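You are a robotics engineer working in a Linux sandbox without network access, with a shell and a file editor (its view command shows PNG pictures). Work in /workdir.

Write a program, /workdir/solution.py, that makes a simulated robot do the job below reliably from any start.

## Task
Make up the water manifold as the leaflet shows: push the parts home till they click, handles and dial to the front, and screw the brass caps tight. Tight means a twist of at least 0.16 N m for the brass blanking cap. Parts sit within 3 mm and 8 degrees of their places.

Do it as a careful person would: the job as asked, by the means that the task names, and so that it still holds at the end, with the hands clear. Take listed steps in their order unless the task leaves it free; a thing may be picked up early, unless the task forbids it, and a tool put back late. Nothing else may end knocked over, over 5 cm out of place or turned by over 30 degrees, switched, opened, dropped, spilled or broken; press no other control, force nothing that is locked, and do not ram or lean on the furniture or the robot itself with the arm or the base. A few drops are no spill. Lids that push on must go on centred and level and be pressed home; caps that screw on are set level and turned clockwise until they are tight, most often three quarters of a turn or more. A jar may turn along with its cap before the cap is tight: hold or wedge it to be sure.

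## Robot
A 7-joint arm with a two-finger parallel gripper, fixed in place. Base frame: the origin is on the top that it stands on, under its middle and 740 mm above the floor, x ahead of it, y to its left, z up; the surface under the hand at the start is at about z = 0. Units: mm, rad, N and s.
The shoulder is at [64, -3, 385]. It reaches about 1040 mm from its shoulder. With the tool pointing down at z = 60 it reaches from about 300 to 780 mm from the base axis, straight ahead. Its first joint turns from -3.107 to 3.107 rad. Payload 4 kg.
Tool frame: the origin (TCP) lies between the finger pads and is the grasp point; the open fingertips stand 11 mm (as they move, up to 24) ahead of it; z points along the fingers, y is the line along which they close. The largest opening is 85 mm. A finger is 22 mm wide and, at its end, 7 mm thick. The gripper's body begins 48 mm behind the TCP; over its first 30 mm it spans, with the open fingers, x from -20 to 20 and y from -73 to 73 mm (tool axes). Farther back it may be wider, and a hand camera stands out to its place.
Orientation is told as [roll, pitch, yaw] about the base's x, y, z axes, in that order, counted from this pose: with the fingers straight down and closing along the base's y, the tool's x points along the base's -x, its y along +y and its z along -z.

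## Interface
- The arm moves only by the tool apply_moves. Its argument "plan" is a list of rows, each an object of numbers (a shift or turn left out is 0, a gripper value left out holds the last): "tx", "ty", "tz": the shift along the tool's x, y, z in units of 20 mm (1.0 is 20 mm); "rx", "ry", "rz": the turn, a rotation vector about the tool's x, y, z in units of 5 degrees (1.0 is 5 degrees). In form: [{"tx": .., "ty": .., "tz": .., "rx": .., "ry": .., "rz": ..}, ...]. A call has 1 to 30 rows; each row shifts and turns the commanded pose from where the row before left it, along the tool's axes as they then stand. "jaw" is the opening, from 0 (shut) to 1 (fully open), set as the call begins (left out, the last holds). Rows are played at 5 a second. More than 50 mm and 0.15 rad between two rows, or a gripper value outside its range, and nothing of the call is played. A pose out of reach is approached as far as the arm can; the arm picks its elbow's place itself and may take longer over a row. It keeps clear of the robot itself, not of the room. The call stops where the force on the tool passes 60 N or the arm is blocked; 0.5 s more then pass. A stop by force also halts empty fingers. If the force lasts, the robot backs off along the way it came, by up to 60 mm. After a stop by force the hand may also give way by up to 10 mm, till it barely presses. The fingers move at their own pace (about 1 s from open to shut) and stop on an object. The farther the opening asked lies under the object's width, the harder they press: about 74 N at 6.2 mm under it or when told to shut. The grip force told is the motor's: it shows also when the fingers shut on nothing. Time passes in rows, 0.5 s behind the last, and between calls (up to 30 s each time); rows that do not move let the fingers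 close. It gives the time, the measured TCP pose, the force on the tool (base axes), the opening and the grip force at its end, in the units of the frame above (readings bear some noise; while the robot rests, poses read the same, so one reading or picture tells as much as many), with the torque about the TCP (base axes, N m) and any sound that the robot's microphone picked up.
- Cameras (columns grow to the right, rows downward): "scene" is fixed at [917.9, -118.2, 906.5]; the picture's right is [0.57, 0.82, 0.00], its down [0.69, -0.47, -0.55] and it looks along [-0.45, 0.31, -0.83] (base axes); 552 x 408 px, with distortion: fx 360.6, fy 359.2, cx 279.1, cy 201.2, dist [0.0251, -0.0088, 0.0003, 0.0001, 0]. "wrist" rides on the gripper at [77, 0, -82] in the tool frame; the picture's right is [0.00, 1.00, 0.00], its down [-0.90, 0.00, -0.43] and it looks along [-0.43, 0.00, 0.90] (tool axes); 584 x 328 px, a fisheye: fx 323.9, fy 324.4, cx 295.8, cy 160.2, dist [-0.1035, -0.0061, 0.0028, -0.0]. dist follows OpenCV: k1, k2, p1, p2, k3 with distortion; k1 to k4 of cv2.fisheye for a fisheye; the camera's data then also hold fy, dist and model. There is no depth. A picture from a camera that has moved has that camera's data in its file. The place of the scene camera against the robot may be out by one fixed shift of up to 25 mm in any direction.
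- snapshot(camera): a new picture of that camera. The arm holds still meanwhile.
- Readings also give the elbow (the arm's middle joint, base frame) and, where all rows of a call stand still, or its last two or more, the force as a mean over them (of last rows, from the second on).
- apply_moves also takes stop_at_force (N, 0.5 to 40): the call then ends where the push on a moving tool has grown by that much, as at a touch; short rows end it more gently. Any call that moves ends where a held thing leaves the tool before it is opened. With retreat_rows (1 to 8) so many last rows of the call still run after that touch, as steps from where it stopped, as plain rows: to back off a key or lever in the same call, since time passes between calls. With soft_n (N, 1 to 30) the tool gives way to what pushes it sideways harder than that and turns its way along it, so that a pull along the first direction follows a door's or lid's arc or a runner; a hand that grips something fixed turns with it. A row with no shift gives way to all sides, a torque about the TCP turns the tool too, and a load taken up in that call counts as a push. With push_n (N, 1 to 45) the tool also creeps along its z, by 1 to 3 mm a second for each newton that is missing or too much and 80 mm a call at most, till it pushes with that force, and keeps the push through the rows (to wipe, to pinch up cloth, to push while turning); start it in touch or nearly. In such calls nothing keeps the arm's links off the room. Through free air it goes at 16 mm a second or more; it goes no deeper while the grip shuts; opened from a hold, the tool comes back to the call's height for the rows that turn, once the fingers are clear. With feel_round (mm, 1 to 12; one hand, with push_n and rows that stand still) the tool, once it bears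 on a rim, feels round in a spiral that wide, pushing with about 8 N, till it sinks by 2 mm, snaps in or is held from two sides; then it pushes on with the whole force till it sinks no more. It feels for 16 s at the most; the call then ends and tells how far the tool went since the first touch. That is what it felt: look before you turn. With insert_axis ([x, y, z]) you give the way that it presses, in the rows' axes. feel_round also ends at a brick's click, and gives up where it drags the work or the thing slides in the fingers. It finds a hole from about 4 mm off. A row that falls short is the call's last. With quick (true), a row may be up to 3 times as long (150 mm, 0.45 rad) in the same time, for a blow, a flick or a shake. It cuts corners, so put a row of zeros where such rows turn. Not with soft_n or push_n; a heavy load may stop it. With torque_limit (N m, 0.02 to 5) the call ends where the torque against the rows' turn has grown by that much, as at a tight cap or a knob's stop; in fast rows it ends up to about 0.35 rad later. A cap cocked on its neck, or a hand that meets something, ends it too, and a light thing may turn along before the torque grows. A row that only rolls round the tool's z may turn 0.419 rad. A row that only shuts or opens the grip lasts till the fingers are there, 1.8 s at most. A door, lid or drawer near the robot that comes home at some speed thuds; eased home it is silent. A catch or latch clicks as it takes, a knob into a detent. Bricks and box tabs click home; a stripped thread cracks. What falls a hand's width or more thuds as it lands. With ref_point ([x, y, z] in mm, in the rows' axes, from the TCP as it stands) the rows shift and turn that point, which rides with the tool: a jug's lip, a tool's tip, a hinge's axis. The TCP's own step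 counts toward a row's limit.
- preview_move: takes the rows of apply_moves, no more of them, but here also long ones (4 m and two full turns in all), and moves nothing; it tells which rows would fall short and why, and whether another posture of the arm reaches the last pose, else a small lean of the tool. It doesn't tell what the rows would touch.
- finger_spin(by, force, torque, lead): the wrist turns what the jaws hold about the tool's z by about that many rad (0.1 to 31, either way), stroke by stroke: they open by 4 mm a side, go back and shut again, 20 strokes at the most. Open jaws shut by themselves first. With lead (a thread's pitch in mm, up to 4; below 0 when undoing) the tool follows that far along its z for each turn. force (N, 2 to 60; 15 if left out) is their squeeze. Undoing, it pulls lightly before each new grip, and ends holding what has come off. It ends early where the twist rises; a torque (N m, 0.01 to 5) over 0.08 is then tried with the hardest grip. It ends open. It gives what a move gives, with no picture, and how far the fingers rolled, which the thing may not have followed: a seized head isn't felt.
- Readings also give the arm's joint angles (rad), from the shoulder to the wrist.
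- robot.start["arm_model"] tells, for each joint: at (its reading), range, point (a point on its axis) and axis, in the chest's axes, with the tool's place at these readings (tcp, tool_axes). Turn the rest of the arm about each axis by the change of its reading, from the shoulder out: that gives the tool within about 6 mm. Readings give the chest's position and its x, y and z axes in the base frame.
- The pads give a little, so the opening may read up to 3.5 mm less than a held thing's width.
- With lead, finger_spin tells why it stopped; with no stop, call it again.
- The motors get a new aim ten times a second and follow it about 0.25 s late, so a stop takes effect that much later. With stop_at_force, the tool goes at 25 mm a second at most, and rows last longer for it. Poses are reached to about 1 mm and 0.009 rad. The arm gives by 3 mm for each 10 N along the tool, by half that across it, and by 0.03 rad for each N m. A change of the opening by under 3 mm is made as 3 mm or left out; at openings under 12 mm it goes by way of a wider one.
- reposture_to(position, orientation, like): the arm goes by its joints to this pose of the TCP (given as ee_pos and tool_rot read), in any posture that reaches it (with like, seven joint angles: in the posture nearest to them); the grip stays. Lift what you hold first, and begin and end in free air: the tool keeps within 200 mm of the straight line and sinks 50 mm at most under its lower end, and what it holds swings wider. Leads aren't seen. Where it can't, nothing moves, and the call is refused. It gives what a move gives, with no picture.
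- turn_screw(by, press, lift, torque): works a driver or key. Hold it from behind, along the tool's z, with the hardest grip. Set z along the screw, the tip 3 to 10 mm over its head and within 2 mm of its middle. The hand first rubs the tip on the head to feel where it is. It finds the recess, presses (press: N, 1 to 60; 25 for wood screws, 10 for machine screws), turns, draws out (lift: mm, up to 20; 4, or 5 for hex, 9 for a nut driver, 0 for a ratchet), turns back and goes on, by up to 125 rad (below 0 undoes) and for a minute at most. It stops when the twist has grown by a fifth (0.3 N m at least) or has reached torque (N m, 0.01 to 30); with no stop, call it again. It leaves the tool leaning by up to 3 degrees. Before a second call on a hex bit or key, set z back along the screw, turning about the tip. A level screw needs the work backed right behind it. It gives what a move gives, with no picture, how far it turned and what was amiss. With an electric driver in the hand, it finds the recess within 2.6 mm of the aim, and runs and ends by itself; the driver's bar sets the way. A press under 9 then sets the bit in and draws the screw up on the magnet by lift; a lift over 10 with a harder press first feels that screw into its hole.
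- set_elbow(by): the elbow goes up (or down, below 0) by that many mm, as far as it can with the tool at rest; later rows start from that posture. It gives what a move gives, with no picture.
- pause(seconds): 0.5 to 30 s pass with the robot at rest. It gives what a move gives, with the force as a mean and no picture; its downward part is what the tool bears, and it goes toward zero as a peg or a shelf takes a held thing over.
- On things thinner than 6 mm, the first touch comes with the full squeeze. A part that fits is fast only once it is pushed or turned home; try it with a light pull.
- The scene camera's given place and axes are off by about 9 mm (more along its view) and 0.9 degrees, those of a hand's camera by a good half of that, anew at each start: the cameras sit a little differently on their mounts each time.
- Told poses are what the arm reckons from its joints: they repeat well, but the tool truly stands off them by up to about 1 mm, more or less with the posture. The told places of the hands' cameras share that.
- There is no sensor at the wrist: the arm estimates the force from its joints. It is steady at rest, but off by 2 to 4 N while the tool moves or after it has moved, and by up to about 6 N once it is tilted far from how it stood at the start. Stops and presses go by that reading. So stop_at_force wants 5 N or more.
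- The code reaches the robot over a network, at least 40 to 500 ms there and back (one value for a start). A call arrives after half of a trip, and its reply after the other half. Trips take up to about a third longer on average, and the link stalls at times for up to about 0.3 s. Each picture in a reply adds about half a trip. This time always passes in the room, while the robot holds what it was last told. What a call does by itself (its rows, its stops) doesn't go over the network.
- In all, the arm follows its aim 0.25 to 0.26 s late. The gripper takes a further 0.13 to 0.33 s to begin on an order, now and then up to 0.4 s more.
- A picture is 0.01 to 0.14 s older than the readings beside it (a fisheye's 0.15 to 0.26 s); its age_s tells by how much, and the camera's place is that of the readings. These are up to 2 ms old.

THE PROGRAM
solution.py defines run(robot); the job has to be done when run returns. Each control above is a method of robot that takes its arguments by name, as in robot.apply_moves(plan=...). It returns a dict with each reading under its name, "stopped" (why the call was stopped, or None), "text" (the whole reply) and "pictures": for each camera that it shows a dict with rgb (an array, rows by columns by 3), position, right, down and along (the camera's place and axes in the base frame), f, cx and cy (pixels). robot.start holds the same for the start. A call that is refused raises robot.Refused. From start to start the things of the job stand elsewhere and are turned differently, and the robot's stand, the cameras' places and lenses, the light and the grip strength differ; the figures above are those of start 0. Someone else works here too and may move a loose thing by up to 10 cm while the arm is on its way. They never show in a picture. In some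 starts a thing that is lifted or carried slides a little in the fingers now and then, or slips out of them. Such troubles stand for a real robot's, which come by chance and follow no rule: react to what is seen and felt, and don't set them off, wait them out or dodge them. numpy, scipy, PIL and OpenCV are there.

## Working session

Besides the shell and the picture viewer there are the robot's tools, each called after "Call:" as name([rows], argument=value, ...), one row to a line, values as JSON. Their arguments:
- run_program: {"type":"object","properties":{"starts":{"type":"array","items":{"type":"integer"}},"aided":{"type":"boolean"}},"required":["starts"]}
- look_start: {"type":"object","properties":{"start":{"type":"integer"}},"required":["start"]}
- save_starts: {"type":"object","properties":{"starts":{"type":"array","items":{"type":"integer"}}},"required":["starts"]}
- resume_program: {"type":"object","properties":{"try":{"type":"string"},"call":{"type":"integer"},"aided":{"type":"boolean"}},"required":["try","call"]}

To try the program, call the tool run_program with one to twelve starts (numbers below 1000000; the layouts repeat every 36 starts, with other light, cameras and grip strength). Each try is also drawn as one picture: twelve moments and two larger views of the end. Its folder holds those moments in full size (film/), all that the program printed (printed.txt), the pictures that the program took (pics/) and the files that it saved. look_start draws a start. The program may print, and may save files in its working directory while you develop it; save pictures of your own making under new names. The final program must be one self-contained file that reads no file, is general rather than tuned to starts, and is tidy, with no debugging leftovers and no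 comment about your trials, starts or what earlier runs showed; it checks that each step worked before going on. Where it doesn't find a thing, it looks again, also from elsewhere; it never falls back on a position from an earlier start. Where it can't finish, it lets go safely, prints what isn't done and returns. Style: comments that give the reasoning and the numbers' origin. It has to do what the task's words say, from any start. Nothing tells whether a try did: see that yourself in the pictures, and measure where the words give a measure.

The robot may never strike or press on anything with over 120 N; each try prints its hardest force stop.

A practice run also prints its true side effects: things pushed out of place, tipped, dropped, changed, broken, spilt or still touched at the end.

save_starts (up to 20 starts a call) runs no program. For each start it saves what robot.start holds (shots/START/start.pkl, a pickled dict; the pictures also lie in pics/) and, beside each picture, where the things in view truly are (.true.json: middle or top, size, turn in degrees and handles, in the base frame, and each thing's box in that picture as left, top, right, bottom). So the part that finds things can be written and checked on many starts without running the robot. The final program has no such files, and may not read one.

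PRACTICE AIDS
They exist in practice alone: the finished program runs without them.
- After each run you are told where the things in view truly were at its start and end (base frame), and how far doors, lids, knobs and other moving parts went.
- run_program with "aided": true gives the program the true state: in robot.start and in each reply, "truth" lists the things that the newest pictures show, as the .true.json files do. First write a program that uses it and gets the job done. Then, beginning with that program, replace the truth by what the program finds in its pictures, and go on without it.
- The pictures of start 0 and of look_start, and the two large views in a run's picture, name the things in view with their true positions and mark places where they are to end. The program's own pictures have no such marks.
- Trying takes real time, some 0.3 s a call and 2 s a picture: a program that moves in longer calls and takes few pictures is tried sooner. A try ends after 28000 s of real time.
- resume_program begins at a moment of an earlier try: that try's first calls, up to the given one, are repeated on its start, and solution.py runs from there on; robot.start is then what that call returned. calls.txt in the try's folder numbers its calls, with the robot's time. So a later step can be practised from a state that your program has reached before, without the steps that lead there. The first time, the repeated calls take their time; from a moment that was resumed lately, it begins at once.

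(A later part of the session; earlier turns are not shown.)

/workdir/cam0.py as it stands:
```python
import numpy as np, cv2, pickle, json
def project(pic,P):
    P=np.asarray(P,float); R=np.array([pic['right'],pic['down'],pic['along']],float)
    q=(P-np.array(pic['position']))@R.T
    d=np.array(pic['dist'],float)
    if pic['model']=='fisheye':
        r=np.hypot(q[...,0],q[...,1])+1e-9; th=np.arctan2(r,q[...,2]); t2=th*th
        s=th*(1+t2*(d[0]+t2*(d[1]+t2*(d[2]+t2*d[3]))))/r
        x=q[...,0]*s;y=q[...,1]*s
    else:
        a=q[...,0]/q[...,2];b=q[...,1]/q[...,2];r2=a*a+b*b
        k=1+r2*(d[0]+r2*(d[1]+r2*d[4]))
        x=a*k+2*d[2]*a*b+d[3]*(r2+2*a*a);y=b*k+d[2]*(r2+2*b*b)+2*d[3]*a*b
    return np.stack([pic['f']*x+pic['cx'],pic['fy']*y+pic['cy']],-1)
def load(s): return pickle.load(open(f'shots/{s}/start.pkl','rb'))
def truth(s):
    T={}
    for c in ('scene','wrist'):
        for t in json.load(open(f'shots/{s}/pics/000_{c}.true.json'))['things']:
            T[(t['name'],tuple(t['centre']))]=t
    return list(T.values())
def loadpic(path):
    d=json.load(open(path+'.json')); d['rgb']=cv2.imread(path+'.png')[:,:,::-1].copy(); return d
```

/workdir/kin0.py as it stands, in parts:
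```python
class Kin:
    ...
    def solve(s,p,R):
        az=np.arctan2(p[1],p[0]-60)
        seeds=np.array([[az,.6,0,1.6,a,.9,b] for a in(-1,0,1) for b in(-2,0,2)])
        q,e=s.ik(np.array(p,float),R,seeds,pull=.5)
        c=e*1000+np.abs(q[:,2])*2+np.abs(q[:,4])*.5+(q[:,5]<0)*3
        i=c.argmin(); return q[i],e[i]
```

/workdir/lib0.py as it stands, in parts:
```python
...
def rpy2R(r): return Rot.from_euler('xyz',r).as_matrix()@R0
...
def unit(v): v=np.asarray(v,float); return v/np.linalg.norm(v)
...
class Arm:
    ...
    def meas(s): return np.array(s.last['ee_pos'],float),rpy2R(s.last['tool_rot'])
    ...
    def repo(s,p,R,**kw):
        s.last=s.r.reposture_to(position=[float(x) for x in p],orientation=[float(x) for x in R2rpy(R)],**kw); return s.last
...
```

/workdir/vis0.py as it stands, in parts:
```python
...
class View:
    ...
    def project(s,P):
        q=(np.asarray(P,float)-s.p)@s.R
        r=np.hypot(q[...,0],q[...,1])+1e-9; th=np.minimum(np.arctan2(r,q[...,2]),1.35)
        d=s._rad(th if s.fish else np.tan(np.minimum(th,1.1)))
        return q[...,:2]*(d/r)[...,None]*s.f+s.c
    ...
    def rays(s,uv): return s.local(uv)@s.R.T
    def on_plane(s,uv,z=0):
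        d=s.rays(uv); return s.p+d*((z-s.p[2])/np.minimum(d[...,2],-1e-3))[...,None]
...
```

View /workdir/v/a.png

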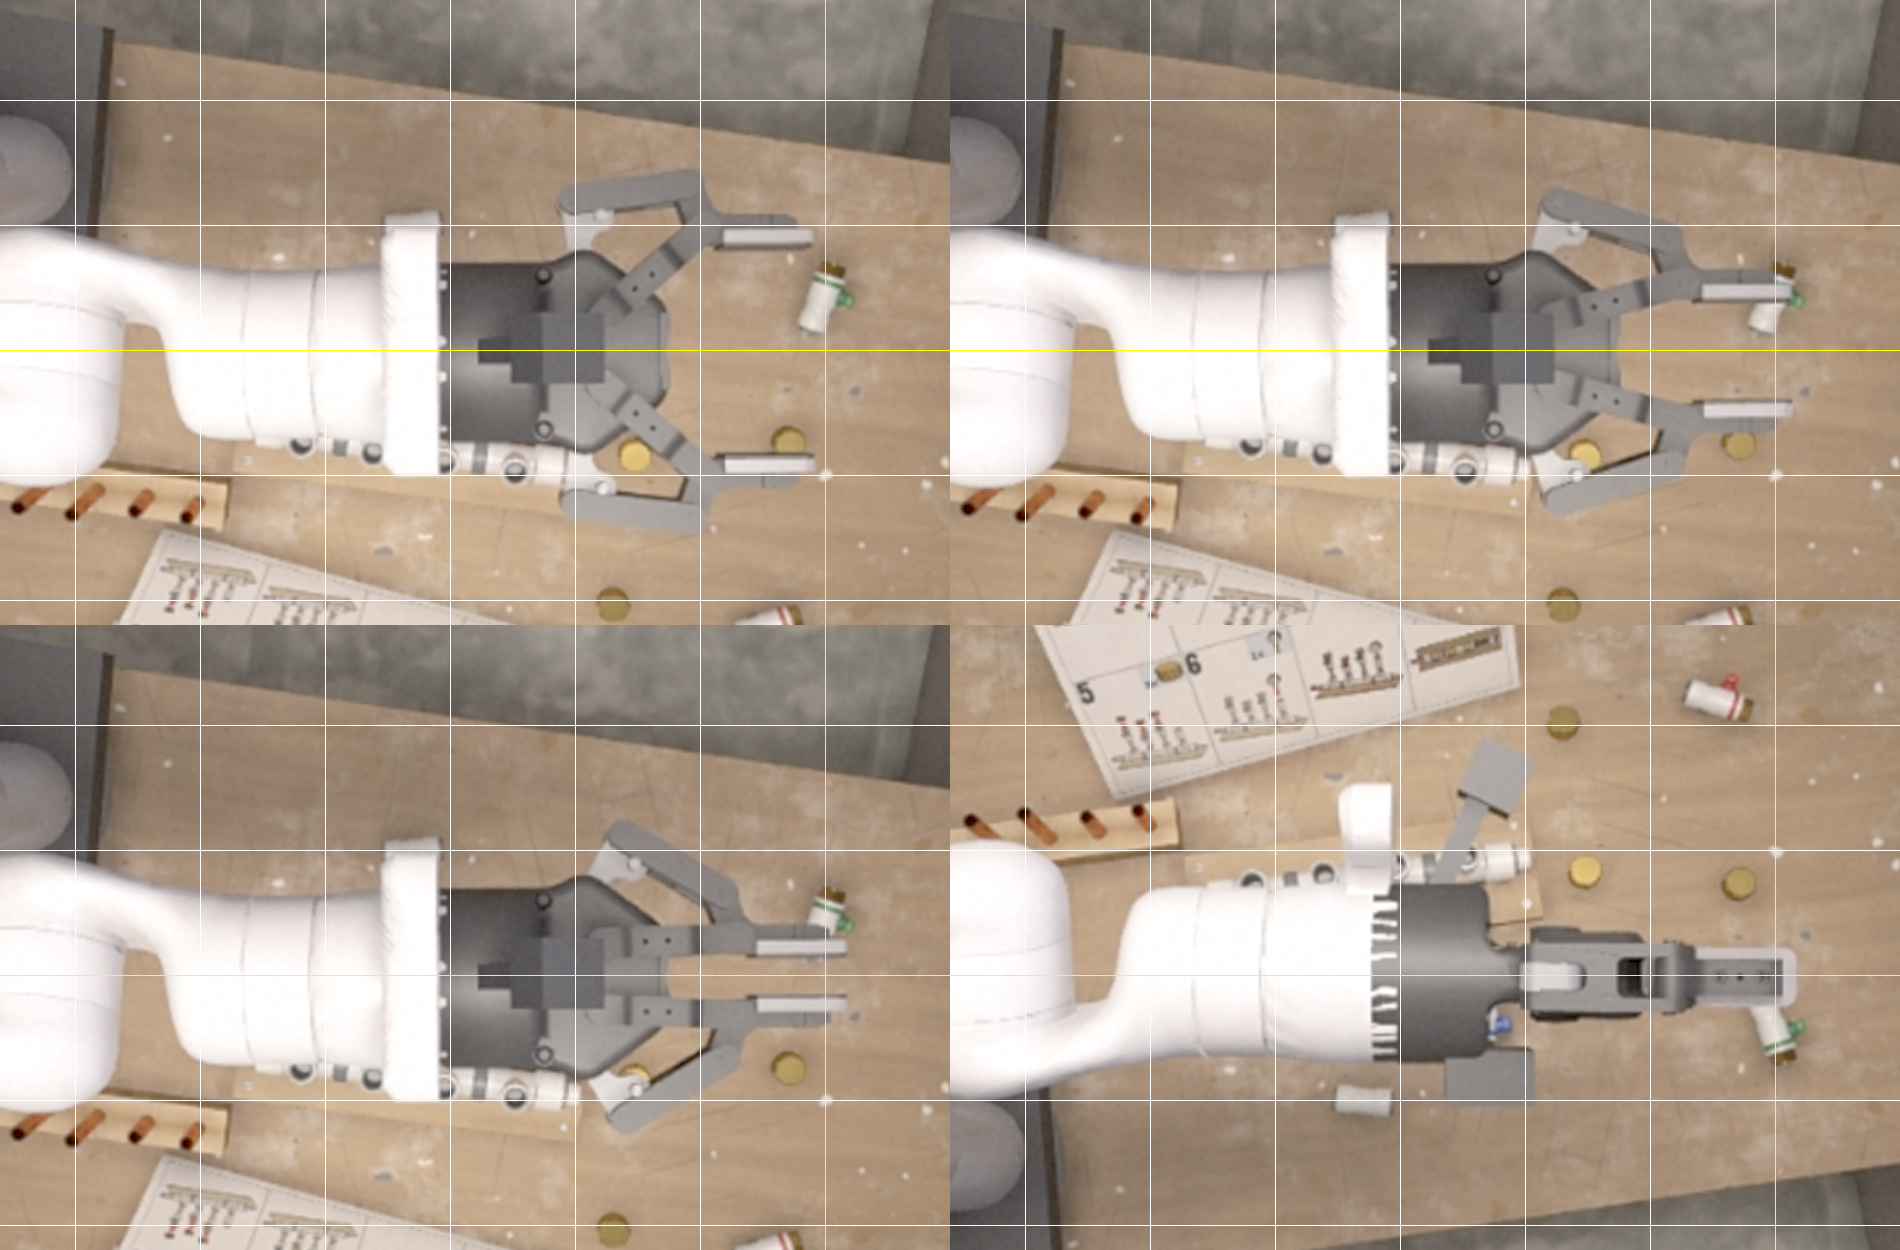

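View /workdir/v/b.png

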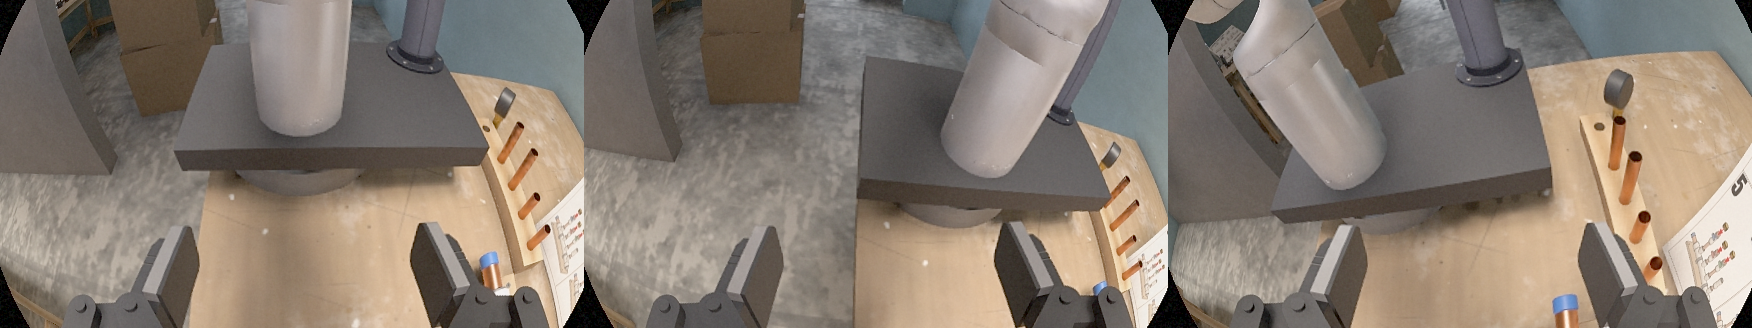

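```bash
cd /workdir && cat > t6.py <<'E'
from vis0 import *
import pickle
O=pickle.load(open('runs/007_start4/hand.pkl','rb'))
V=[View(O[i][0]) for i in (4,5,6)]
def tri(obs):
    A=np.zeros((3,3));b=np.zeros(3)
    for v,uv in obs:
        d=v.rays(np.array(uv,float));Q=np.eye(3)-np.outer(d,d);A+=Q;b+=Q@v.p
    P=np.linalg.solve(A,b); return P.round(1),[np.round(v.project(P)-uv,1).tolist() for v,uv in obs]
o=lambda k,x,y:(V[k],[x-584*k,y])
print('front left',tri([o(0,176,151),o(1,858,178),o(2,1272,207)]),tri([o(0,183,170),o(1,858,197),o(2,1280,222)]))
print('front right',tri([o(0,488,147),o(1,1108,198),o(2,1550,169)]))
print('back left',tri([o(0,212,45),o(1,864,57)]), V[2].on_plane([1520-1168,62],100))
print('pole',V[0].on_plane([415,56],105),V[2].on_plane([1490-1168,66],105))
print('pedestal',V[0].on_plane([297,195],0),V[0].on_plane([237,178],0),V[0].on_plane([360,178],0))
print('rack',V[2].on_plane([1580-1168,117],30),V[2].on_plane([1600-1168,127],30),V[2].on_plane([1580-1168,117],24),V[2].on_plane([1600-1168,127],24))
from cam0 import loadpic
import glob
m=np.load('m0.npy')
F=sorted(glob.glob('runs/005_start0/pics/*wrist.png'))
V=[View(loadpic(f[:-4]),m) for f in F]
def uv(k,x,y): return (V[k+1],[(x-550*k+.5)/2.2-.5+170,(y+.5)/2.2-.5])
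def uv9(x,y): return (V[10],[(x+.5)/2.7-.5,(y-722+.5)/2.7-.5+40])
print('rack corner',tri([uv(0,391,62),uv9(1190,1082)]),tri([uv(0,483,67),uv9(1164,1153)]))
E
python3 t6.py
cat lib0.py kin0.py > base1.py; cat >> base1.py <<'E'
def brief(tag,r):
    ex={k:v for k,v in r.items() if k not in('text','t','ee_pos','tool_rot','ft_force','torque','gripper_width','grasp_force','joint angles','elbow',"joints allow a turn about the tool's z of",'chest position','chest axes','truth','pictures','mean force') and v is not None}
    print(tag,r['t'],r['ee_pos'],r['tool_rot'],'F',r['ft_force'],'T',r['torque'],'w',r['gripper_width'],r['grasp_force'],ex)
Z=np.array([0,0,1.])
def rz(a): return Rot.from_rotvec(Z*a).as_matrix()
class A2(Arm):
    def __init__(s,robot):
        super().__init__(robot); s.k=Kin(robot.start) if 'arm_model' in robot.start else Kin(pickle.load(open('/workdir/shots/0/start.pkl','rb')))
    def do(s,tag,name,**kw):
        s.last=getattr(s.r,name)(**kw); brief(tag,s.last); return s.last
    def go(s,p,R):
        q,e=s.k.solve(p,R); r=s.repo(p,R,like=[float(x) for x in q]); brief('go %.3f %s'%(e,q.round(2)),r); s.p,s.R=np.array(p,float),R
    def mv(s,p,R=None,step=40,**kw):
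        R=s.R if R is None else R; p=np.array(p,float); p0,Ra=s.p,s.R
        rv=Rot.from_matrix(Ra.T@R).as_rotvec()
        n=int(max(1,np.ceil(np.linalg.norm(p-p0)/step),np.ceil(np.linalg.norm(rv)/.14))); out=[]
        for i in range(n):
            t=(Ra@Rot.from_rotvec(rv*i/n).as_matrix()).T@(p-p0)/n/20; r=np.degrees(rv/n)/5
            out.append(dict(zip('tx ty tz rx ry rz'.split(),map(float,[*t,*r]))))
        r=s.do('mv %s'%p.round(1),'apply_moves',plan=out,**kw); s.p,s.R=p,R
        if r['stopped'] or 'push_n' in kw: s.p,s.R=s.meas()
        return r
    def jaw(s,w): return s.do('jaw','apply_moves',plan=[{'tx':0}],jaw=w/85)
    def snap(s,name=None):
        r=s.r.snapshot(camera='wrist')
        if name: print([(t['centre'],t['yaw'],t['tilt']) for t in r['truth'] if name in t['name']])
def frame(z,x):
    z=unit(z); x=unit(x-z*(z@x)); return np.c_[x,np.cross(z,x),z]
E
cat base1.py > solution.py; cat >> solution.py <<'E'
def run(robot):
    a=A2(robot)
    R=rpy2R([0,0,0])
    for (x,top),px,L in (((128,102),320.7,96),((224,72),386.7,66)):
        a.go([x,298,200],R); a.jaw(35); a.mv([x,298,top]); a.jaw(0); a.mv([x,298,210]); a.mv([px,213.2,210]); a.mv([px,213.2,72+L+5])
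        a.mv([px,213.2,52+L],step=8,stop_at_force=10)
        a.do('push','apply_moves',plan=[{'tx':0}]*5,push_n=35); a.p,a.R=a.meas()
        a.jaw(35); a.mv([px,213.2,230],R)
    # green valve
    ax=np.array([np.cos(np.radians(-94)),np.sin(np.radians(-94)),0]); b=np.cross(Z,ax)
    foot=np.array([640,94,14.])-b*6.5-ax*34
    t=np.radians(50)
    z=-Z*np.cos(t)-ax*np.sin(t); R=frame(z,Z)
    g=foot+ax*40.5+b*6.5; g[2]=2+22.5*np.cos(t)+11*np.sin(t); g=g+ax*(g[2]-14)*np.tan(t)*0.7
    a.go(g-z*60+Z*120,R); a.jaw(60); a.mv(g-z*40); a.snap('green'); a.mv(g,step=15); a.jaw(0); a.snap('green')
    a.mv(g+Z*120); a.snap('green')
    Rv=np.c_[b,np.cross(ax,b),ax]; Rin=R.T@Rv; pin=R.T@(foot-g)
    Rn=rz(np.radians(90))@np.c_[b,np.cross(Z,b),Z]@Rin.T; print(Rn[:,2],Rn[:,0])
    pl=np.array([520,40,0.])-Rn@pin
    a.go(pl+Z*120,Rn); a.mv(pl+Z*8); a.snap('green'); a.mv(pl-Z*3,step=2,stop_at_force=6); a.snap('green'); a.jaw(60); a.snap('green'); a.mv(a.p-Rn[:,2]*50); a.snap('green')
E
```

```text
front left (array([ 114.3, -126.5,   93.2]), [[-0.5, -1.1], [0.3, -0.4], [0.4, 1.1]]) (array([ 124.1, -122.9,   73.6]), [[-1.7, -1.1], [0.9, 1.4], [0.7, -0.2]])
front right (array([116.8, 220. ,  99.8]), [[-1.4, 1.3], [0.7, 1.7], [-0.1, -4.2]])
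back left (array([-100.3, -129.3,   95.8]), [[-0.1, 0.8], [0.3, -0.9]]) [-58.59935911 215.08199412 100.        ]
pole [-61.41493831 175.11293476 105.        ] [-54.26550549 175.56667933 105.        ]
pedestal [105.56429621   1.26378699   0.        ] [ 79.63295866 -76.30437995   0.        ] [79.9739871  83.07771642  0.        ]
rack [-10.04363217 282.02659107  30.        ] [ 14.26238323 304.12165536  30.        ] [-16.24497461 283.66895507  24.        ] [  8.54829803 306.20695416  24.        ]
rack corner (array([250.2, 274. ,  28.6]), [[-0.1, -0.4], [-0.4, -0.0]]) (array([247.2, 319.6,  26.9]), [[-0.1, -0.5], [-0.4, -0.0]])
```

Call:
run_program(starts=[0], aided=true)

```text
start 0: the program crashed; ended at 53 s after 32 calls; force stops 0; side effects: wm valve2 is still touched; picture: runs/008_start0/film.png
truly, at the start (base frame, mm): long copper pipe middle [80.0, 298.0, 54.0], turned 0.0 degrees; short copper pipe middle [224.0, 298.0, 39.0], turned 0.0 degrees; long copper pipe middle [128.0, 298.0, 54.0], turned 0.0 degrees; short copper pipe middle [176.0, 298.0, 39.0], turned 0.0 degrees; blue service valve middle [865.0, 140.0, 14.0], turned 128.0 degrees; red service valve middle [595.0, 397.0, 14.0], turned 78.0 degrees; green service valve middle [640.0, 94.0, 14.0], turned 176.0 degrees; brass blanking cap middle [621.0, 214.0, 9.0], turned 72.0 degrees; brass blanking cap middle [715.0, 202.0, 9.0], turned -107.0 degrees; brass blanking cap middle [736.0, 292.0, 9.0], turned -119.0 degrees; straight coupler middle [315.0, 359.0, 13.0], turned 130.0 degrees; test gauge middle [179.0, 182.0, 12.0], turned -95.0 degrees; manifold leaflet middle [322.0, 519.0, 133.0], turned -7.0 degrees
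truly, at the end (base frame, mm): long copper pipe middle [80.0, 298.0, 54.0], turned 0.0 degrees; short copper pipe middle [387.0, 213.0, 83.0], turned 0.0 degrees; long copper pipe middle [321.0, 213.0, 97.0], turned 0.0 degrees; short copper pipe middle [176.0, 298.0, 39.0], turned 0.0 degrees; blue service valve middle [865.0, 140.0, 14.0], turned 128.0 degrees; red service valve middle [595.0, 397.0, 14.0], turned 78.0 degrees; green service valve middle [640.0, 94.0, 133.0], turned 176.0 degrees; brass blanking cap middle [621.0, 214.0, 9.0], turned 72.0 degrees; brass blanking cap middle [715.0, 202.0, 9.0], turned -107.0 degrees; brass blanking cap middle [736.0, 292.0, 9.0], turned -119.0 degrees; straight coupler middle [315.0, 359.0, 13.0], turned 130.0 degrees; test gauge middle [179.0, 182.0, 12.0], turned -95.0 degrees
.7, 213.6, 116.0] [-0.004, -0.005, -0.004] F [-4.5, -5.5, 34.5] T [-0.25, 0.02, 0.06] w 14.7 74.1 {}
jaw 38.3 [387.4, 213.2, 116.4] [0.0, 0.002, -0.003] F [-1.8, 1.5, 0.2] T [-0.05, -0.14, 0.04] w 35.2 0.1 {}
mv [386.7 213.2 230. ] 39.8 [387.5, 212.1, 215.2] [0.001, 0.002, 0.006] F [-1.8, 0.2, 1.9] T [0.05, -0.29, -0.02] w 35.2 0.1 {}
go 0.000 [-0.35  1.05  0.    1.27 -0.87  1.29  2.32] 43.2 [635.4, 32.1, 183.0] [-0.002, 0.871, -1.638] F [-2.0, 1.2, 1.1] T [-0.31, -0.03, -0.29] w 35.2 0.1 {}
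jaw 44.8 [635.3, 32.3, 183.1] [0.0, 0.871, -1.637] F [-2.0, 1.3, 1.3] T [-0.34, -0.01, -0.28] w 60.2 0.1 {}
mv [636.8  47.9  50.6] 46.3 [637.6, 47.6, 51.0] [0.0, 0.872, -1.635] F [0.7, 1.5, 2.2] T [-0.34, 0.12, 0.04] w 60.2 0.1 {}
[([640.0, 94.0, 14.0], 176.0, 90)]
mv [638.9  78.5  24.9] 48.0 [639.2, 78.4, 24.2] [-0.002, 0.871, -1.637] F [0.5, 2.1, 1.7] T [-0.35, 0.1, 0.16] w 60.2 0.0 {}
jaw 50.4 [639.3, 78.0, 25.7] [0.002, 0.871, -1.635] F [-0.3, 2.1, 4.4] T [-0.33, 0.11, 0.18] w 41.6 69.7 {}
[([640.0, 94.0, 15.0], 176.0, 90)]
mv [638.9  78.5 144.9] 52.1 [638.8, 78.5, 145.1] [-0.002, 0.869, -1.637] F [-2.1, 0.9, 2.6] T [-0.33, -0.07, -0.25] w 41.3 66.7 {}
[([640.0, 94.0, 134.0], 176.0, 90)]
[ 0.64122181 -0.0448386  -0.76604444] [-0.7641784   0.05343656 -0.64278761]
Traceback (most recent call last):
  File "solution.py", line 112, in run
    a.go(pl+Z*120,Rn); a.mv(pl+Z*8); a.snap('green'); a.mv(pl-Z*3,step=2,stop_at_force=6); a.snap('green'); a.jaw(60); a.snap('green'); a.mv(a.p-Rn[:,2]*50); a.snap('green')
    ~~~~^^^^^^^^^^^^^
  File "solution.py", line 76, in go
    q,e=s.k.solve(p,R); r=s.repo(p,R,like=[float(x) for x in q]); brief('go %.3f %s'%(e,q.round(2)),r); s.p,s.R=np.array(p,float),R
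                          ~~~~~~^^^^^^^^^^^^^^^^^^^^^^^^^^^^^^^^
  File "solution.py", line 29, in repo
    s.last=s.r.reposture_to(position=[float(x) for x in p],orientation=[float(x) for x in R2rpy(R)],**kw); return s.last
           ~~~~~~~~~~~~~~~~^^^^^^^^^^^^^^^^^^^^^^^^^^^^^^^^^^^^^^^^^^^^^^^^^^^^^^^^^^^^^^^^^^^^^^^^^^^^^^
Refused: it found no way there; nothing moved
```

```bash
cd /workdir && head -24 runs/008_start0/printed.txt; ls runs/008_start0/pics/*.png; python3 -c "
import cv2,numpy as np,glob
F=sorted(glob.glob('runs/008_start0/pics/*wrist.png'))[1:]
cv2.imwrite('v/a.png',np.hstack([cv2.imread(f) for f in F]))"
```

```text
go 0.000 [ 1.34  0.35  0.    2.25 -0.    0.54  1.8 ] 2.3 [127.8, 297.1, 199.9] [0.0, 0.0, 0.0] F [-0.7, 0.4, 1.4] T [-0.01, 0.02, 0.04] w 85.1 0.0 {}
jaw 4.0 [128.0, 297.5, 200.2] [0.0, 0.0, -0.002] F [-0.8, 0.6, 1.4] T [-0.04, 0.02, 0.05] w 34.9 0.0 {}
mv [128. 298. 102.] 5.5 [128.0, 298.0, 101.9] [0.0, 0.0, 0.0] F [-0.6, -0.3, 0.2] T [-0.03, -0.06, 0.28] w 34.9 0.3 {}
jaw 7.3 [128.1, 298.1, 101.9] [0.0, 0.0, -0.002] F [-0.6, -0.2, 0.3] T [-0.02, -0.06, 0.25] w 14.7 73.5 {}
mv [128. 298. 210.] 8.8 [128.2, 298.2, 210.1] [0.0, 0.0, -0.002] F [-2.7, 1.4, 1.4] T [-0.24, -0.33, 0.05] w 14.7 73.5 {}
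mv [320.7 213.2 210. ] 11.4 [320.0, 214.3, 210.6] [0.0, 0.0, 0.0] F [-2.3, 0.7, 1.7] T [-0.1, -0.24, -0.04] w 14.7 74.0 {}
mv [320.7 213.2 173. ] 13.1 [321.4, 214.1, 172.8] [0.0, 0.0, -0.002] F [-1.4, -0.4, 1.7] T [0.07, -0.16, 0.1] w 14.7 74.0 {}
mv [320.7 213.2 148. ] 15.6 [321.3, 213.6, 148.5] [0.0, 0.0, -0.002] F [-0.5, 0.0, 0.6] T [0.0, -0.02, 0.21] w 14.7 73.6 {}
push 17.4 [321.3, 213.0, 144.9] [0.0, -0.003, -0.002] F [-3.5, -5.7, 33.8] T [-0.13, 0.16, 0.1] w 14.7 74.1 {'heard': 'snap'}
jaw 19.1 [321.2, 213.0, 144.9] [0.0, -0.002, -0.002] F [-0.5, -0.3, 1.1] T [0.04, 0.01, 0.12] w 35.2 0.1 {}
mv [320.7 213.2 230. ] 20.4 [320.3, 213.2, 217.4] [0.0, -0.002, -0.002] F [-1.5, 0.3, -0.4] T [0.0, -0.05, -0.01] w 35.2 0.1 {}
go 0.000 [ 1.06  0.41 -0.    2.15 -0.    0.59  2.08] 22.5 [223.8, 298.4, 200.1] [-0.002, -0.002, 0.0] F [-0.1, 0.5, 1.0] T [0.1, 0.02, -0.03] w 35.2 0.0 {}
jaw 23.4 [224.1, 298.2, 200.1] [0.0, -0.002, -0.002] F [-0.2, 0.2, 1.0] T [0.13, 0.04, -0.03] w 35.2 0.0 {}
mv [224. 298.  72.] 25.1 [223.9, 297.6, 72.0] [-0.002, -0.002, -0.002] F [-0.6, 1.1, 0.8] T [-0.1, 0.01, 0.13] w 35.2 0.0 {}
jaw 27.1 [223.9, 297.6, 72.2] [-0.002, -0.002, -0.002] F [-0.6, 0.9, 0.9] T [-0.13, 0.01, 0.11] w 14.7 73.5 {}
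mv [224. 298. 210.] 28.6 [223.8, 298.1, 210.7] [0.0, -0.002, 0.0] F [-1.5, 1.0, 1.3] T [-0.06, -0.11, -0.02] w 14.7 73.9 {}
mv [386.7 213.2 210. ] 31.1 [386.1, 212.9, 210.1] [0.0, -0.002, -0.002] F [-1.1, 0.1, 0.3] T [-0.03, -0.13, 0.03] w 14.7 73.5 {}
mv [386.7 213.2 143. ] 32.2 [385.9, 212.9, 143.2] [0.0, -0.002, -0.002] F [-2.0, -0.1, 1.1] T [0.05, -0.21, 0.2] w 14.7 73.9 {}
mv [386.7 213.2 118. ] 34.0 [386.2, 213.3, 118.3] [-0.004, -0.005, -0.002] F [1.4, -0.6, 0.8] T [-0.13, -0.22, 0.1] w 14.7 73.4 {}
push 35.7 [386.7, 213.6, 116.0] [-0.004, -0.005, -0.004] F [-4.5, -5.5, 34.5] T [-0.25, 0.02, 0.06] w 14.7 74.1 {}
jaw 38.3 [387.4, 213.2, 116.4] [0.0, 0.002, -0.003] F [-1.8, 1.5, 0.2] T [-0.05, -0.14, 0.04] w 35.2 0.1 {}
mv [386.7 213.2 230. ] 39.8 [387.5, 212.1, 215.2] [0.001, 0.002, 0.006] F [-1.8, 0.2, 1.9] T [0.05, -0.29, -0.02] w 35.2 0.1 {}
go 0.000 [-0.35  1.05  0.    1.27 -0.87  1.29  2.32] 43.2 [635.4, 32.1, 183.0] [-0.002, 0.871, -1.638] F [-2.0, 1.2, 1.1] T [-0.31, -0.03, -0.29] w 35.2 0.1 {}
jaw 44.8 [635.3, 32.3, 183.1] [0.0, 0.871, -1.637] F [-2.0, 1.3, 1.3] T [-0.34, -0.01, -0.28] w 60.2 0.1 {}
runs/008_start0/pics/000_scene.png
runs/008_start0/pics/000_wrist.png
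runs/008_start0/pics/034_wrist.png
runs/008_start0/pics/037_wrist.png
runs/008_start0/pics/040_wrist.png
```

View /workdir/v/a.png

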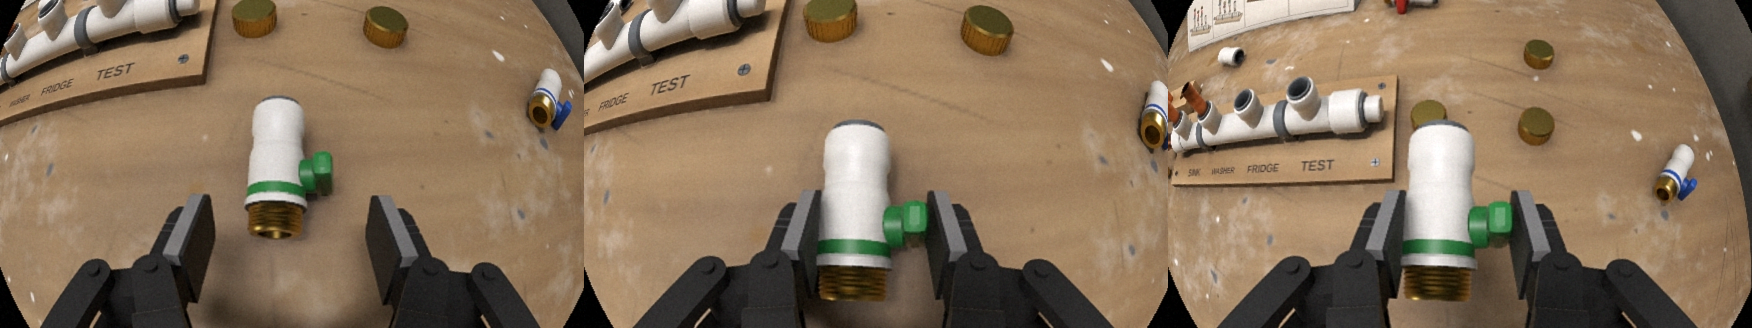

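```bash
cd /workdir
cat base1.py > solution.py; cat >> solution.py <<'E'
def run(robot):
    a=A2(robot)
    ax=np.array([np.cos(np.radians(-94)),np.sin(np.radians(-94)),0]); b=np.cross(Z,ax)
    foot=np.array([640,94,14.])-b*6.5-ax*34
    t=np.radians(50)
    z=-Z*np.cos(t)-ax*np.sin(t); R=frame(z,Z)
    g=foot+ax*40.5+b*6.5; g[2]=2+22.5*np.cos(t)+11*np.sin(t); g=g+ax*(g[2]-14)*np.tan(t)*0.7
    a.p,a.R=g+Z*120,R
    Rv=np.c_[b,np.cross(ax,b),ax]; Rin=R.T@Rv; pin=R.T@(foot-g)
    Rn=np.c_[b,np.cross(Z,b),Z]@Rin.T; print(Rn[:,2],Rn[:,0])
    pl=np.array([540,-20,0.])-Rn@pin
    a.go(pl+Z*120,Rn); a.mv(pl+Z*8); a.snap('green'); a.mv(pl-Z*3,step=2,stop_at_force=6); a.snap('green'); a.jaw(60); a.snap('green'); a.mv(a.p-Rn[:,2]*50); a.snap('green')
    a.mv(a.p+Z*100)
    R=frame(-Z,np.cross(Z,b))
    # press short pipe home with the tips
    R0_=rpy2R([0,0,0])
    a.go([386.7,213.2,200],R0_); a.jaw(0); a.mv([386.7,213.2,145]); a.mv([386.7,213.2,130],step=2,stop_at_force=6)
    for i in range(12):
        r=a.mv(a.p-Z*1.5)
        if r.get('heard') or r['ft_force'][2]>52: break
    a.mv([386.7,213.2,220])
    c=np.array([540,-20,0.])+b*6.5
    a.go(c+Z*150,R); a.jaw(60); a.snap('green'); a.mv(c+Z*52); a.jaw(0); a.snap('green'); a.mv(c+Z*220); a.snap('green')
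    hs=np.sign(R[:,1]@b); Rn=frame(-Z,np.cross([0,-hs,0],-Z))
    a.go([386.7,213.2-6.5,220],Rn); a.mv([386.7,213.2-6.5,115+52+4]); a.snap('green')
    for i in range(25):
        r=a.mv(a.p-Z*2)
        if r.get('heard') or r['ft_force'][2]>52: break
    a.snap('green')
E
```

```text
(no output)
```

Call:
resume_program(try="runs/008_start0", call=31, aided=true)

```text
start 0: the program ran to its end; ended at 138 s after 63 calls; force stops 0; side effects: wm valve2 is still touched; picture: runs/009_start0/film.png
truly, at the start (base frame, mm): long copper pipe middle [80.0, 298.0, 54.0], turned 0.0 degrees; short copper pipe middle [224.0, 298.0, 39.0], turned 0.0 degrees; long copper pipe middle [128.0, 298.0, 54.0], turned 0.0 degrees; short copper pipe middle [176.0, 298.0, 39.0], turned 0.0 degrees; blue service valve middle [865.0, 140.0, 14.0], turned 128.0 degrees; red service valve middle [595.0, 397.0, 14.0], turned 78.0 degrees; green service valve middle [640.0, 94.0, 14.0], turned 176.0 degrees; brass blanking cap middle [621.0, 214.0, 9.0], turned 72.0 degrees; brass blanking cap middle [715.0, 202.0, 9.0], turned -107.0 degrees; brass blanking cap middle [736.0, 292.0, 9.0], turned -119.0 degrees; straight coupler middle [315.0, 359.0, 13.0], turned 130.0 degrees; test gauge middle [179.0, 182.0, 12.0], turned -95.0 degrees; manifold leaflet middle [322.0, 519.0, 133.0], turned -7.0 degrees
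truly, at the end (base frame, mm): long copper pipe middle [80.0, 298.0, 54.0], turned 0.0 degrees; short copper pipe middle [387.0, 213.0, 82.0], turned 2.0 degrees; long copper pipe middle [321.0, 213.0, 97.0], turned 0.0 degrees; blue service valve middle [865.0, 140.0, 14.0], turned 128.0 degrees; red service valve middle [595.0, 397.0, 14.0], turned 78.0 degrees; green service valve middle [387.0, 207.0, 123.0], turned 2.0 degrees; brass blanking cap middle [621.0, 214.0, 9.0], turned 72.0 degrees; brass blanking cap middle [715.0, 202.0, 9.0], turned -107.0 degrees; brass blanking cap middle [736.0, 292.0, 9.0], turned -119.0 degrees; straight coupler middle [315.0, 359.0, 13.0], turned 130.0 degrees; test gauge middle [179.0, 182.0, 12.0], turned -95.0 degrees; manifold leaflet middle [322.0, 519.0, 133.0], turned -7.0 degrees
120.6 [386.4, 206.7, 158.5] [0.0, 0.002, -3.142] F [-1.0, 0.8, 1.3] T [-0.12, -0.09, 0.03] w 41.3 69.4 {}
mv [386.7 206.7 157. ] 121.5 [386.9, 206.9, 157.0] [0.0, 0.002, -3.142] F [-1.5, 1.0, 0.7] T [-0.09, -0.13, 0.04] w 41.3 69.9 {}
mv [386.7 206.7 155. ] 122.5 [386.7, 207.0, 154.9] [0.0, 0.002, -3.142] F [-1.0, 0.9, 0.7] T [-0.08, -0.02, -0.03] w 41.3 69.5 {}
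mv [386.7 206.7 153. ] 123.4 [386.8, 207.0, 152.6] [0.0, 0.002, -3.142] F [-0.4, 0.5, 1.1] T [-0.02, 0.08, -0.03] w 41.3 69.7 {}
mv [386.7 206.7 151. ] 124.4 [386.7, 206.4, 151.0] [0.0, 0.002, -3.142] F [-0.7, 0.8, 1.5] T [-0.02, 0.01, 0.01] w 41.3 69.3 {}
mv [386.7 206.7 149. ] 125.3 [387.2, 206.9, 149.0] [0.0, 0.002, -3.142] F [-1.6, 0.4, 1.9] T [0.09, -0.14, 0.07] w 41.3 69.9 {}
mv [386.7 206.7 147. ] 126.2 [386.8, 206.4, 146.8] [0.0, 0.002, -3.142] F [-1.7, 0.6, 1.5] T [0.03, -0.21, 0.12] w 41.3 69.9 {}
mv [386.7 206.7 145. ] 127.2 [387.1, 206.9, 145.3] [0.0, 0.002, -3.142] F [-1.5, 0.8, 1.6] T [0.02, -0.15, 0.11] w 41.3 69.5 {}
mv [386.7 206.7 143. ] 128.1 [386.5, 205.9, 142.4] [0.0, 0.002, -3.142] F [-1.1, 0.8, 0.3] T [0.01, -0.1, 0.03] w 41.3 69.7 {}
mv [386.7 206.7 141. ] 129.1 [387.0, 206.5, 142.3] [0.0, 0.004, 3.141] F [-0.1, 0.4, 2.9] T [-0.02, -0.13, 0.04] w 41.3 70.2 {}
mv [386.7 206.7 139. ] 130.0 [387.4, 206.6, 142.2] [0.0, 0.004, -3.141] F [-0.8, -0.1, 7.7] T [-0.03, -0.09, 0.04] w 41.3 69.2 {}
mv [386.7 206.7 137. ] 130.9 [387.3, 206.5, 142.1] [-0.002, 0.005, -3.141] F [-0.5, -0.6, 12.1] T [-0.06, -0.07, 0.06] w 41.3 69.0 {}
mv [386.7 206.7 135. ] 131.9 [387.7, 207.0, 142.1] [-0.002, 0.004, -3.141] F [-1.8, -1.5, 17.0] T [-0.05, -0.1, 0.04] w 40.6 68.9 {}
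mv [386.7 206.7 133. ] 132.8 [387.7, 207.1, 142.1] [-0.004, 0.005, -3.14] F [-2.4, -2.0, 21.1] T [-0.04, -0.07, 0.05] w 40.6 67.9 {}
mv [386.7 206.7 131. ] 133.7 [387.9, 207.3, 142.0] [-0.004, 0.004, -3.14] F [-3.2, -2.6, 25.6] T [-0.06, -0.02, 0.06] w 40.6 67.7 {}
mv [386.7 206.7 129. ] 134.7 [388.1, 207.4, 142.0] [-0.002, 0.004, -3.14] F [-4.0, -3.5, 30.6] T [-0.07, 0.08, 0.09] w 40.6 68.0 {}
mv [386.7 206.7 127. ] 135.6 [388.1, 207.3, 141.9] [-0.005, 0.004, -3.14] F [-4.3, -3.2, 34.7] T [-0.07, 0.09, 0.07] w 40.6 67.7 {}
mv [386.7 206.7 125. ] 136.5 [388.4, 207.3, 141.9] [-0.002, 0.002, -3.14] F [-5.5, -4.7, 39.6] T [-0.14, 0.2, 0.11] w 40.6 67.6 {}
mv [386.7 206.7 123. ] 137.5 [388.0, 206.5, 140.4] [-0.003, 0.002, -3.14] F [-5.6, -5.7, 40.4] T [-0.14, 0.15, 0.14] w 40.6 67.2 {'heard': 'snap'}
[([387.0, 207.0, 123.0], 2.0, 0)]
```

```bash
cd /workdir && head -48 runs/009_start0/printed.txt | cut -c1-170; python3 -c "
import cv2,numpy as np,glob
F=sorted(glob.glob('runs/009_start0/pics/*wrist.png'))[-9:]
I=[cv2.imread(f) for f in F]
cv2.imwrite('v/a.png',np.vstack([np.hstack(I[i:i+3]) for i in (0,3,6)]))"
```

```text
[-0.0448386  -0.64122181 -0.76604444] [ 0.05343656  0.7641784  -0.64278761]
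go 0.000 [0.36 0.9  0.   1.53 0.69 1.15 0.71] 60.0 [547.1, -9.7, 169.5] [0.0, -0.693, -1.642] F [-0.5, 0.2, 0.0] T [0.05, 0.02, -0.08] w 41.3 67.2 {}
mv [547.2  -9.6  57.6] 61.3 [547.8, -9.0, 57.0] [-0.002, -0.698, -1.641] F [-0.9, 0.4, 0.5] T [0.1, -0.1, 0.02] w 41.3 66.2 {}
[([546.0, -21.0, 41.0], 91.0, 0)]
mv [547.2  -9.6  46.6] 63.8 [547.7, -9.4, 50.1] [-0.003, -0.696, -1.641] F [-0.5, 0.4, 1.7] T [0.16, 0.03, 0.07] w 41.3 66.5 {'stopped': "stopped in row 6: the force on t
[([546.0, -21.0, 34.0], 91.0, 0)]
jaw 65.7 [547.7, -9.4, 50.0] [-0.005, -0.696, -1.639] F [-0.2, 0.3, 1.4] T [0.16, 0.01, 0.08] w 60.5 0.0 {}
[([547.0, -21.0, 34.0], 91.0, 0)]
mv [549.9  22.7  88.4] 67.2 [549.6, 23.2, 88.1] [-0.003, -0.696, -1.639] F [1.0, -0.7, 1.0] T [0.25, 0.19, -0.15] w 60.5 0.2 {}
[([547.0, -21.0, 34.0], 91.0, 0)]
mv [549.9  22.7 188.4] 69.1 [548.9, 22.8, 188.7] [0.0, -0.695, -1.64] F [-1.3, -0.9, 1.3] T [0.22, -0.14, 0.0] w 60.5 0.1 {}
go 0.000 [ 0.57  0.48 -0.    1.99 -0.    0.67  2.57] 75.3 [386.9, 213.0, 200.5] [-0.004, -0.001, 0.002] F [-0.7, 0.7, 1.8] T [-0.06, -0.12, -0.01] w 60.5 0.1 {}
jaw 77.2 [387.0, 213.2, 200.5] [-0.004, -0.001, 0.002] F [-0.7, 0.7, 1.8] T [-0.07, -0.12, 0.0] w 0.0 59.8 {}
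mv [386.7 213.2 145. ] 78.4 [385.8, 213.8, 144.6] [-0.004, 0.0, 0.002] F [0.2, 0.7, 1.3] T [-0.1, 0.15, 0.04] w 0.0 59.1 {}
mv [386.7 213.2 130. ] 80.3 [386.5, 213.8, 140.3] [-0.004, -0.001, 0.002] F [-0.3, 1.0, 1.6] T [-0.04, 0.02, 0.1] w 0.0 59.3 {'stopped': "stopped in row 6: the force on t
mv [386.5 213.8 138.8] 81.2 [386.6, 213.9, 140.2] [-0.004, -0.001, 0.002] F [-0.5, 1.0, 3.5] T [-0.06, 0.05, 0.1] w 0.0 64.0 {}
mv [386.5 213.8 137.3] 82.1 [386.7, 213.8, 140.2] [-0.002, -0.001, 0.002] F [-0.5, 0.9, 7.7] T [0.01, 0.16, 0.09] w 0.0 64.0 {}
mv [386.5 213.8 135.8] 83.1 [387.0, 214.1, 140.2] [-0.002, -0.001, 0.002] F [-1.5, 0.3, 10.3] T [-0.07, 0.16, 0.1] w 0.0 63.6 {}
mv [386.5 213.8 134.3] 84.0 [387.0, 214.0, 140.1] [-0.002, -0.001, 0.002] F [-2.0, 0.4, 14.5] T [-0.06, 0.18, 0.09] w 0.0 63.8 {}
mv [386.5 213.8 132.8] 84.9 [387.3, 214.0, 140.2] [0.0, -0.002, 0.002] F [-2.4, 0.3, 16.7] T [-0.06, 0.22, 0.11] w 0.0 64.1 {}
mv [386.5 213.8 131.3] 85.9 [387.5, 214.2, 140.1] [0.0, -0.002, 0.002] F [-3.1, -0.1, 21.3] T [-0.07, 0.24, 0.08] w 0.0 63.6 {}
mv [386.5 213.8 129.8] 86.8 [387.7, 214.4, 140.1] [-0.002, -0.002, 0.002] F [-3.6, -0.4, 23.7] T [-0.08, 0.27, 0.13] w 0.0 64.1 {}
mv [386.5 213.8 128.3] 87.8 [387.8, 214.5, 140.1] [0.0, -0.004, 0.002] F [-3.9, 0.0, 27.8] T [-0.09, 0.29, 0.08] w 0.0 64.3 {}
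mv [386.5 213.8 126.8] 88.7 [387.8, 214.7, 139.9] [0.0, -0.004, 0.002] F [-4.3, -0.1, 30.0] T [-0.1, 0.33, 0.08] w 0.0 63.4 {}
mv [386.5 213.8 125.3] 89.6 [388.0, 214.8, 139.8] [0.002, -0.002, 0.002] F [-5.1, -0.6, 34.5] T [-0.12, 0.37, 0.09] w 0.0 63.4 {}
mv [386.5 213.8 123.8] 90.6 [388.0, 214.8, 139.8] [0.0, -0.002, 0.002] F [-5.7, -1.2, 37.0] T [-0.14, 0.38, 0.07] w 0.0 63.4 {}
mv [386.5 213.8 122.3] 91.5 [388.1, 214.8, 139.8] [0.0, -0.002, 0.002] F [-6.1, -1.5, 39.3] T [-0.13, 0.43, 0.09] w 0.0 63.5 {}
mv [386.7 213.2 220. ] 92.9 [386.5, 212.6, 220.0] [-0.002, -0.002, 0.0] F [-0.9, 0.7, -0.3] T [-0.11, -0.03, 0.0] w 0.0 59.1 {}
go 0.000 [-0.04  0.73 -0.    1.7  -0.    0.71  1.55] 96.7 [547.2, -20.8, 149.9] [-0.002, 0.002, -1.639] F [-2.8, 0.6, 0.0] T [-0.14, -0.25, 0.1] w 0.0 59.3 {}
jaw 98.7 [547.0, -20.8, 150.2] [-0.002, 0.002, -1.637] F [-2.9, 0.4, -0.1] T [-0.12, -0.25, 0.07] w 60.2 0.0 {}
[([547.0, -21.0, 34.0], 91.0, 0)]
mv [546.5 -20.5  52. ] 100.4 [546.8, -20.3, 51.4] [-0.004, 0.002, -1.639] F [0.0, -0.3, 0.5] T [0.04, 0.01, 0.16] w 60.2 0.0 {}
jaw 102.6 [546.5, -20.1, 51.8] [-0.002, 0.002, -1.637] F [0.3, -0.6, 0.4] T [0.07, 0.07, 0.16] w 41.3 70.0 {}
[([546.0, -21.0, 34.0], 91.0, 0)]
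mv [546.5 -20.5 220. ] 105.5 [546.2, -20.4, 219.1] [-0.002, 0.002, -1.637] F [-0.1, -0.2, 2.2] T [-0.02, 0.02, 0.0] w 41.3 70.5 {}
[([546.0, -21.0, 201.0], 91.0, 0)]
go 0.000 [ 0.56  0.44 -0.    1.98 -0.    0.72 -0.56] 113.5 [387.1, 206.7, 219.9] [0.003, 0.002, -3.141] F [-1.1, 0.2, 0.7] T [-0.06, -0.18, -0.02] w 41.3 69.4 {}
mv [386.7 206.7 171. ] 114.6 [386.5, 207.0, 170.8] [0.0, 0.002, -3.142] F [-1.4, 0.4, 0.5] T [-0.05, -0.25, 0.06] w 41.3 70.3 {}
[([386.0, 207.0, 153.0], 4.0, 0)]
mv [386.7 206.7 169. ] 115.9 [386.4, 206.7, 168.4] [0.0, 0.002, -3.142] F [-1.8, 0.4, 1.2] T [-0.03, -0.21, -0.01] w 41.3 69.8 {}
mv [386.7 206.7 167. ] 116.9 [386.5, 206.9, 166.4] [0.0, 0.002, -3.142] F [-1.4, -0.4, 1.7] T [0.07, -0.21, 0.04] w 41.3 70.1 {}
mv [386.7 206.7 165. ] 117.8 [386.3, 206.7, 165.0] [0.0, 0.002, -3.142] F [-1.2, -0.1, 1.3] T [0.06, -0.14, 0.04] w 41.3 70.2 {}
mv [386.7 206.7 163. ] 118.7 [386.6, 206.6, 162.8] [0.0, 0.002, -3.142] F [-0.5, 0.2, 1.5] T [0.01, -0.08, 0.07] w 41.3 69.4 {}
mv [386.7 206.7 161. ] 119.7 [386.4, 206.5, 160.7] [0.0, 0.002, -3.142] F [-0.5, 0.3, 1.6] T [-0.06, -0.02, 0.03] w 41.3 69.5 {}
mv [386.7 206.7 159. ] 120.6 [386.4, 206.7, 158.5] [0.0, 0.002, -3.142] F [-1.0, 0.8, 1.3] T [-0.12, -0.09, 0.03] w 41.3 69.4 {}
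mv [386.7 206.7 157. ] 121.5 [386.9, 206.9, 157.0] [0.0, 0.002, -3.142] F [-1.5, 1.0, 0.7] T [-0.09, -0.13, 0.04] w 41.3 69.9 {}
mv [386.7 206.7 155. ] 122.5 [386.7, 207.0, 154.9] [0.0, 0.002, -3.142] F [-1.0, 0.9, 0.7] T [-0.08, -0.02, -0.03] w 41.3 69.5 {}
mv [386.7 206.7 153. ] 123.4 [386.8, 207.0, 152.6] [0.0, 0.002, -3.142] F [-0.4, 0.5, 1.1] T [-0.02, 0.08, -0.03] w 41.3 69.7 {}
```

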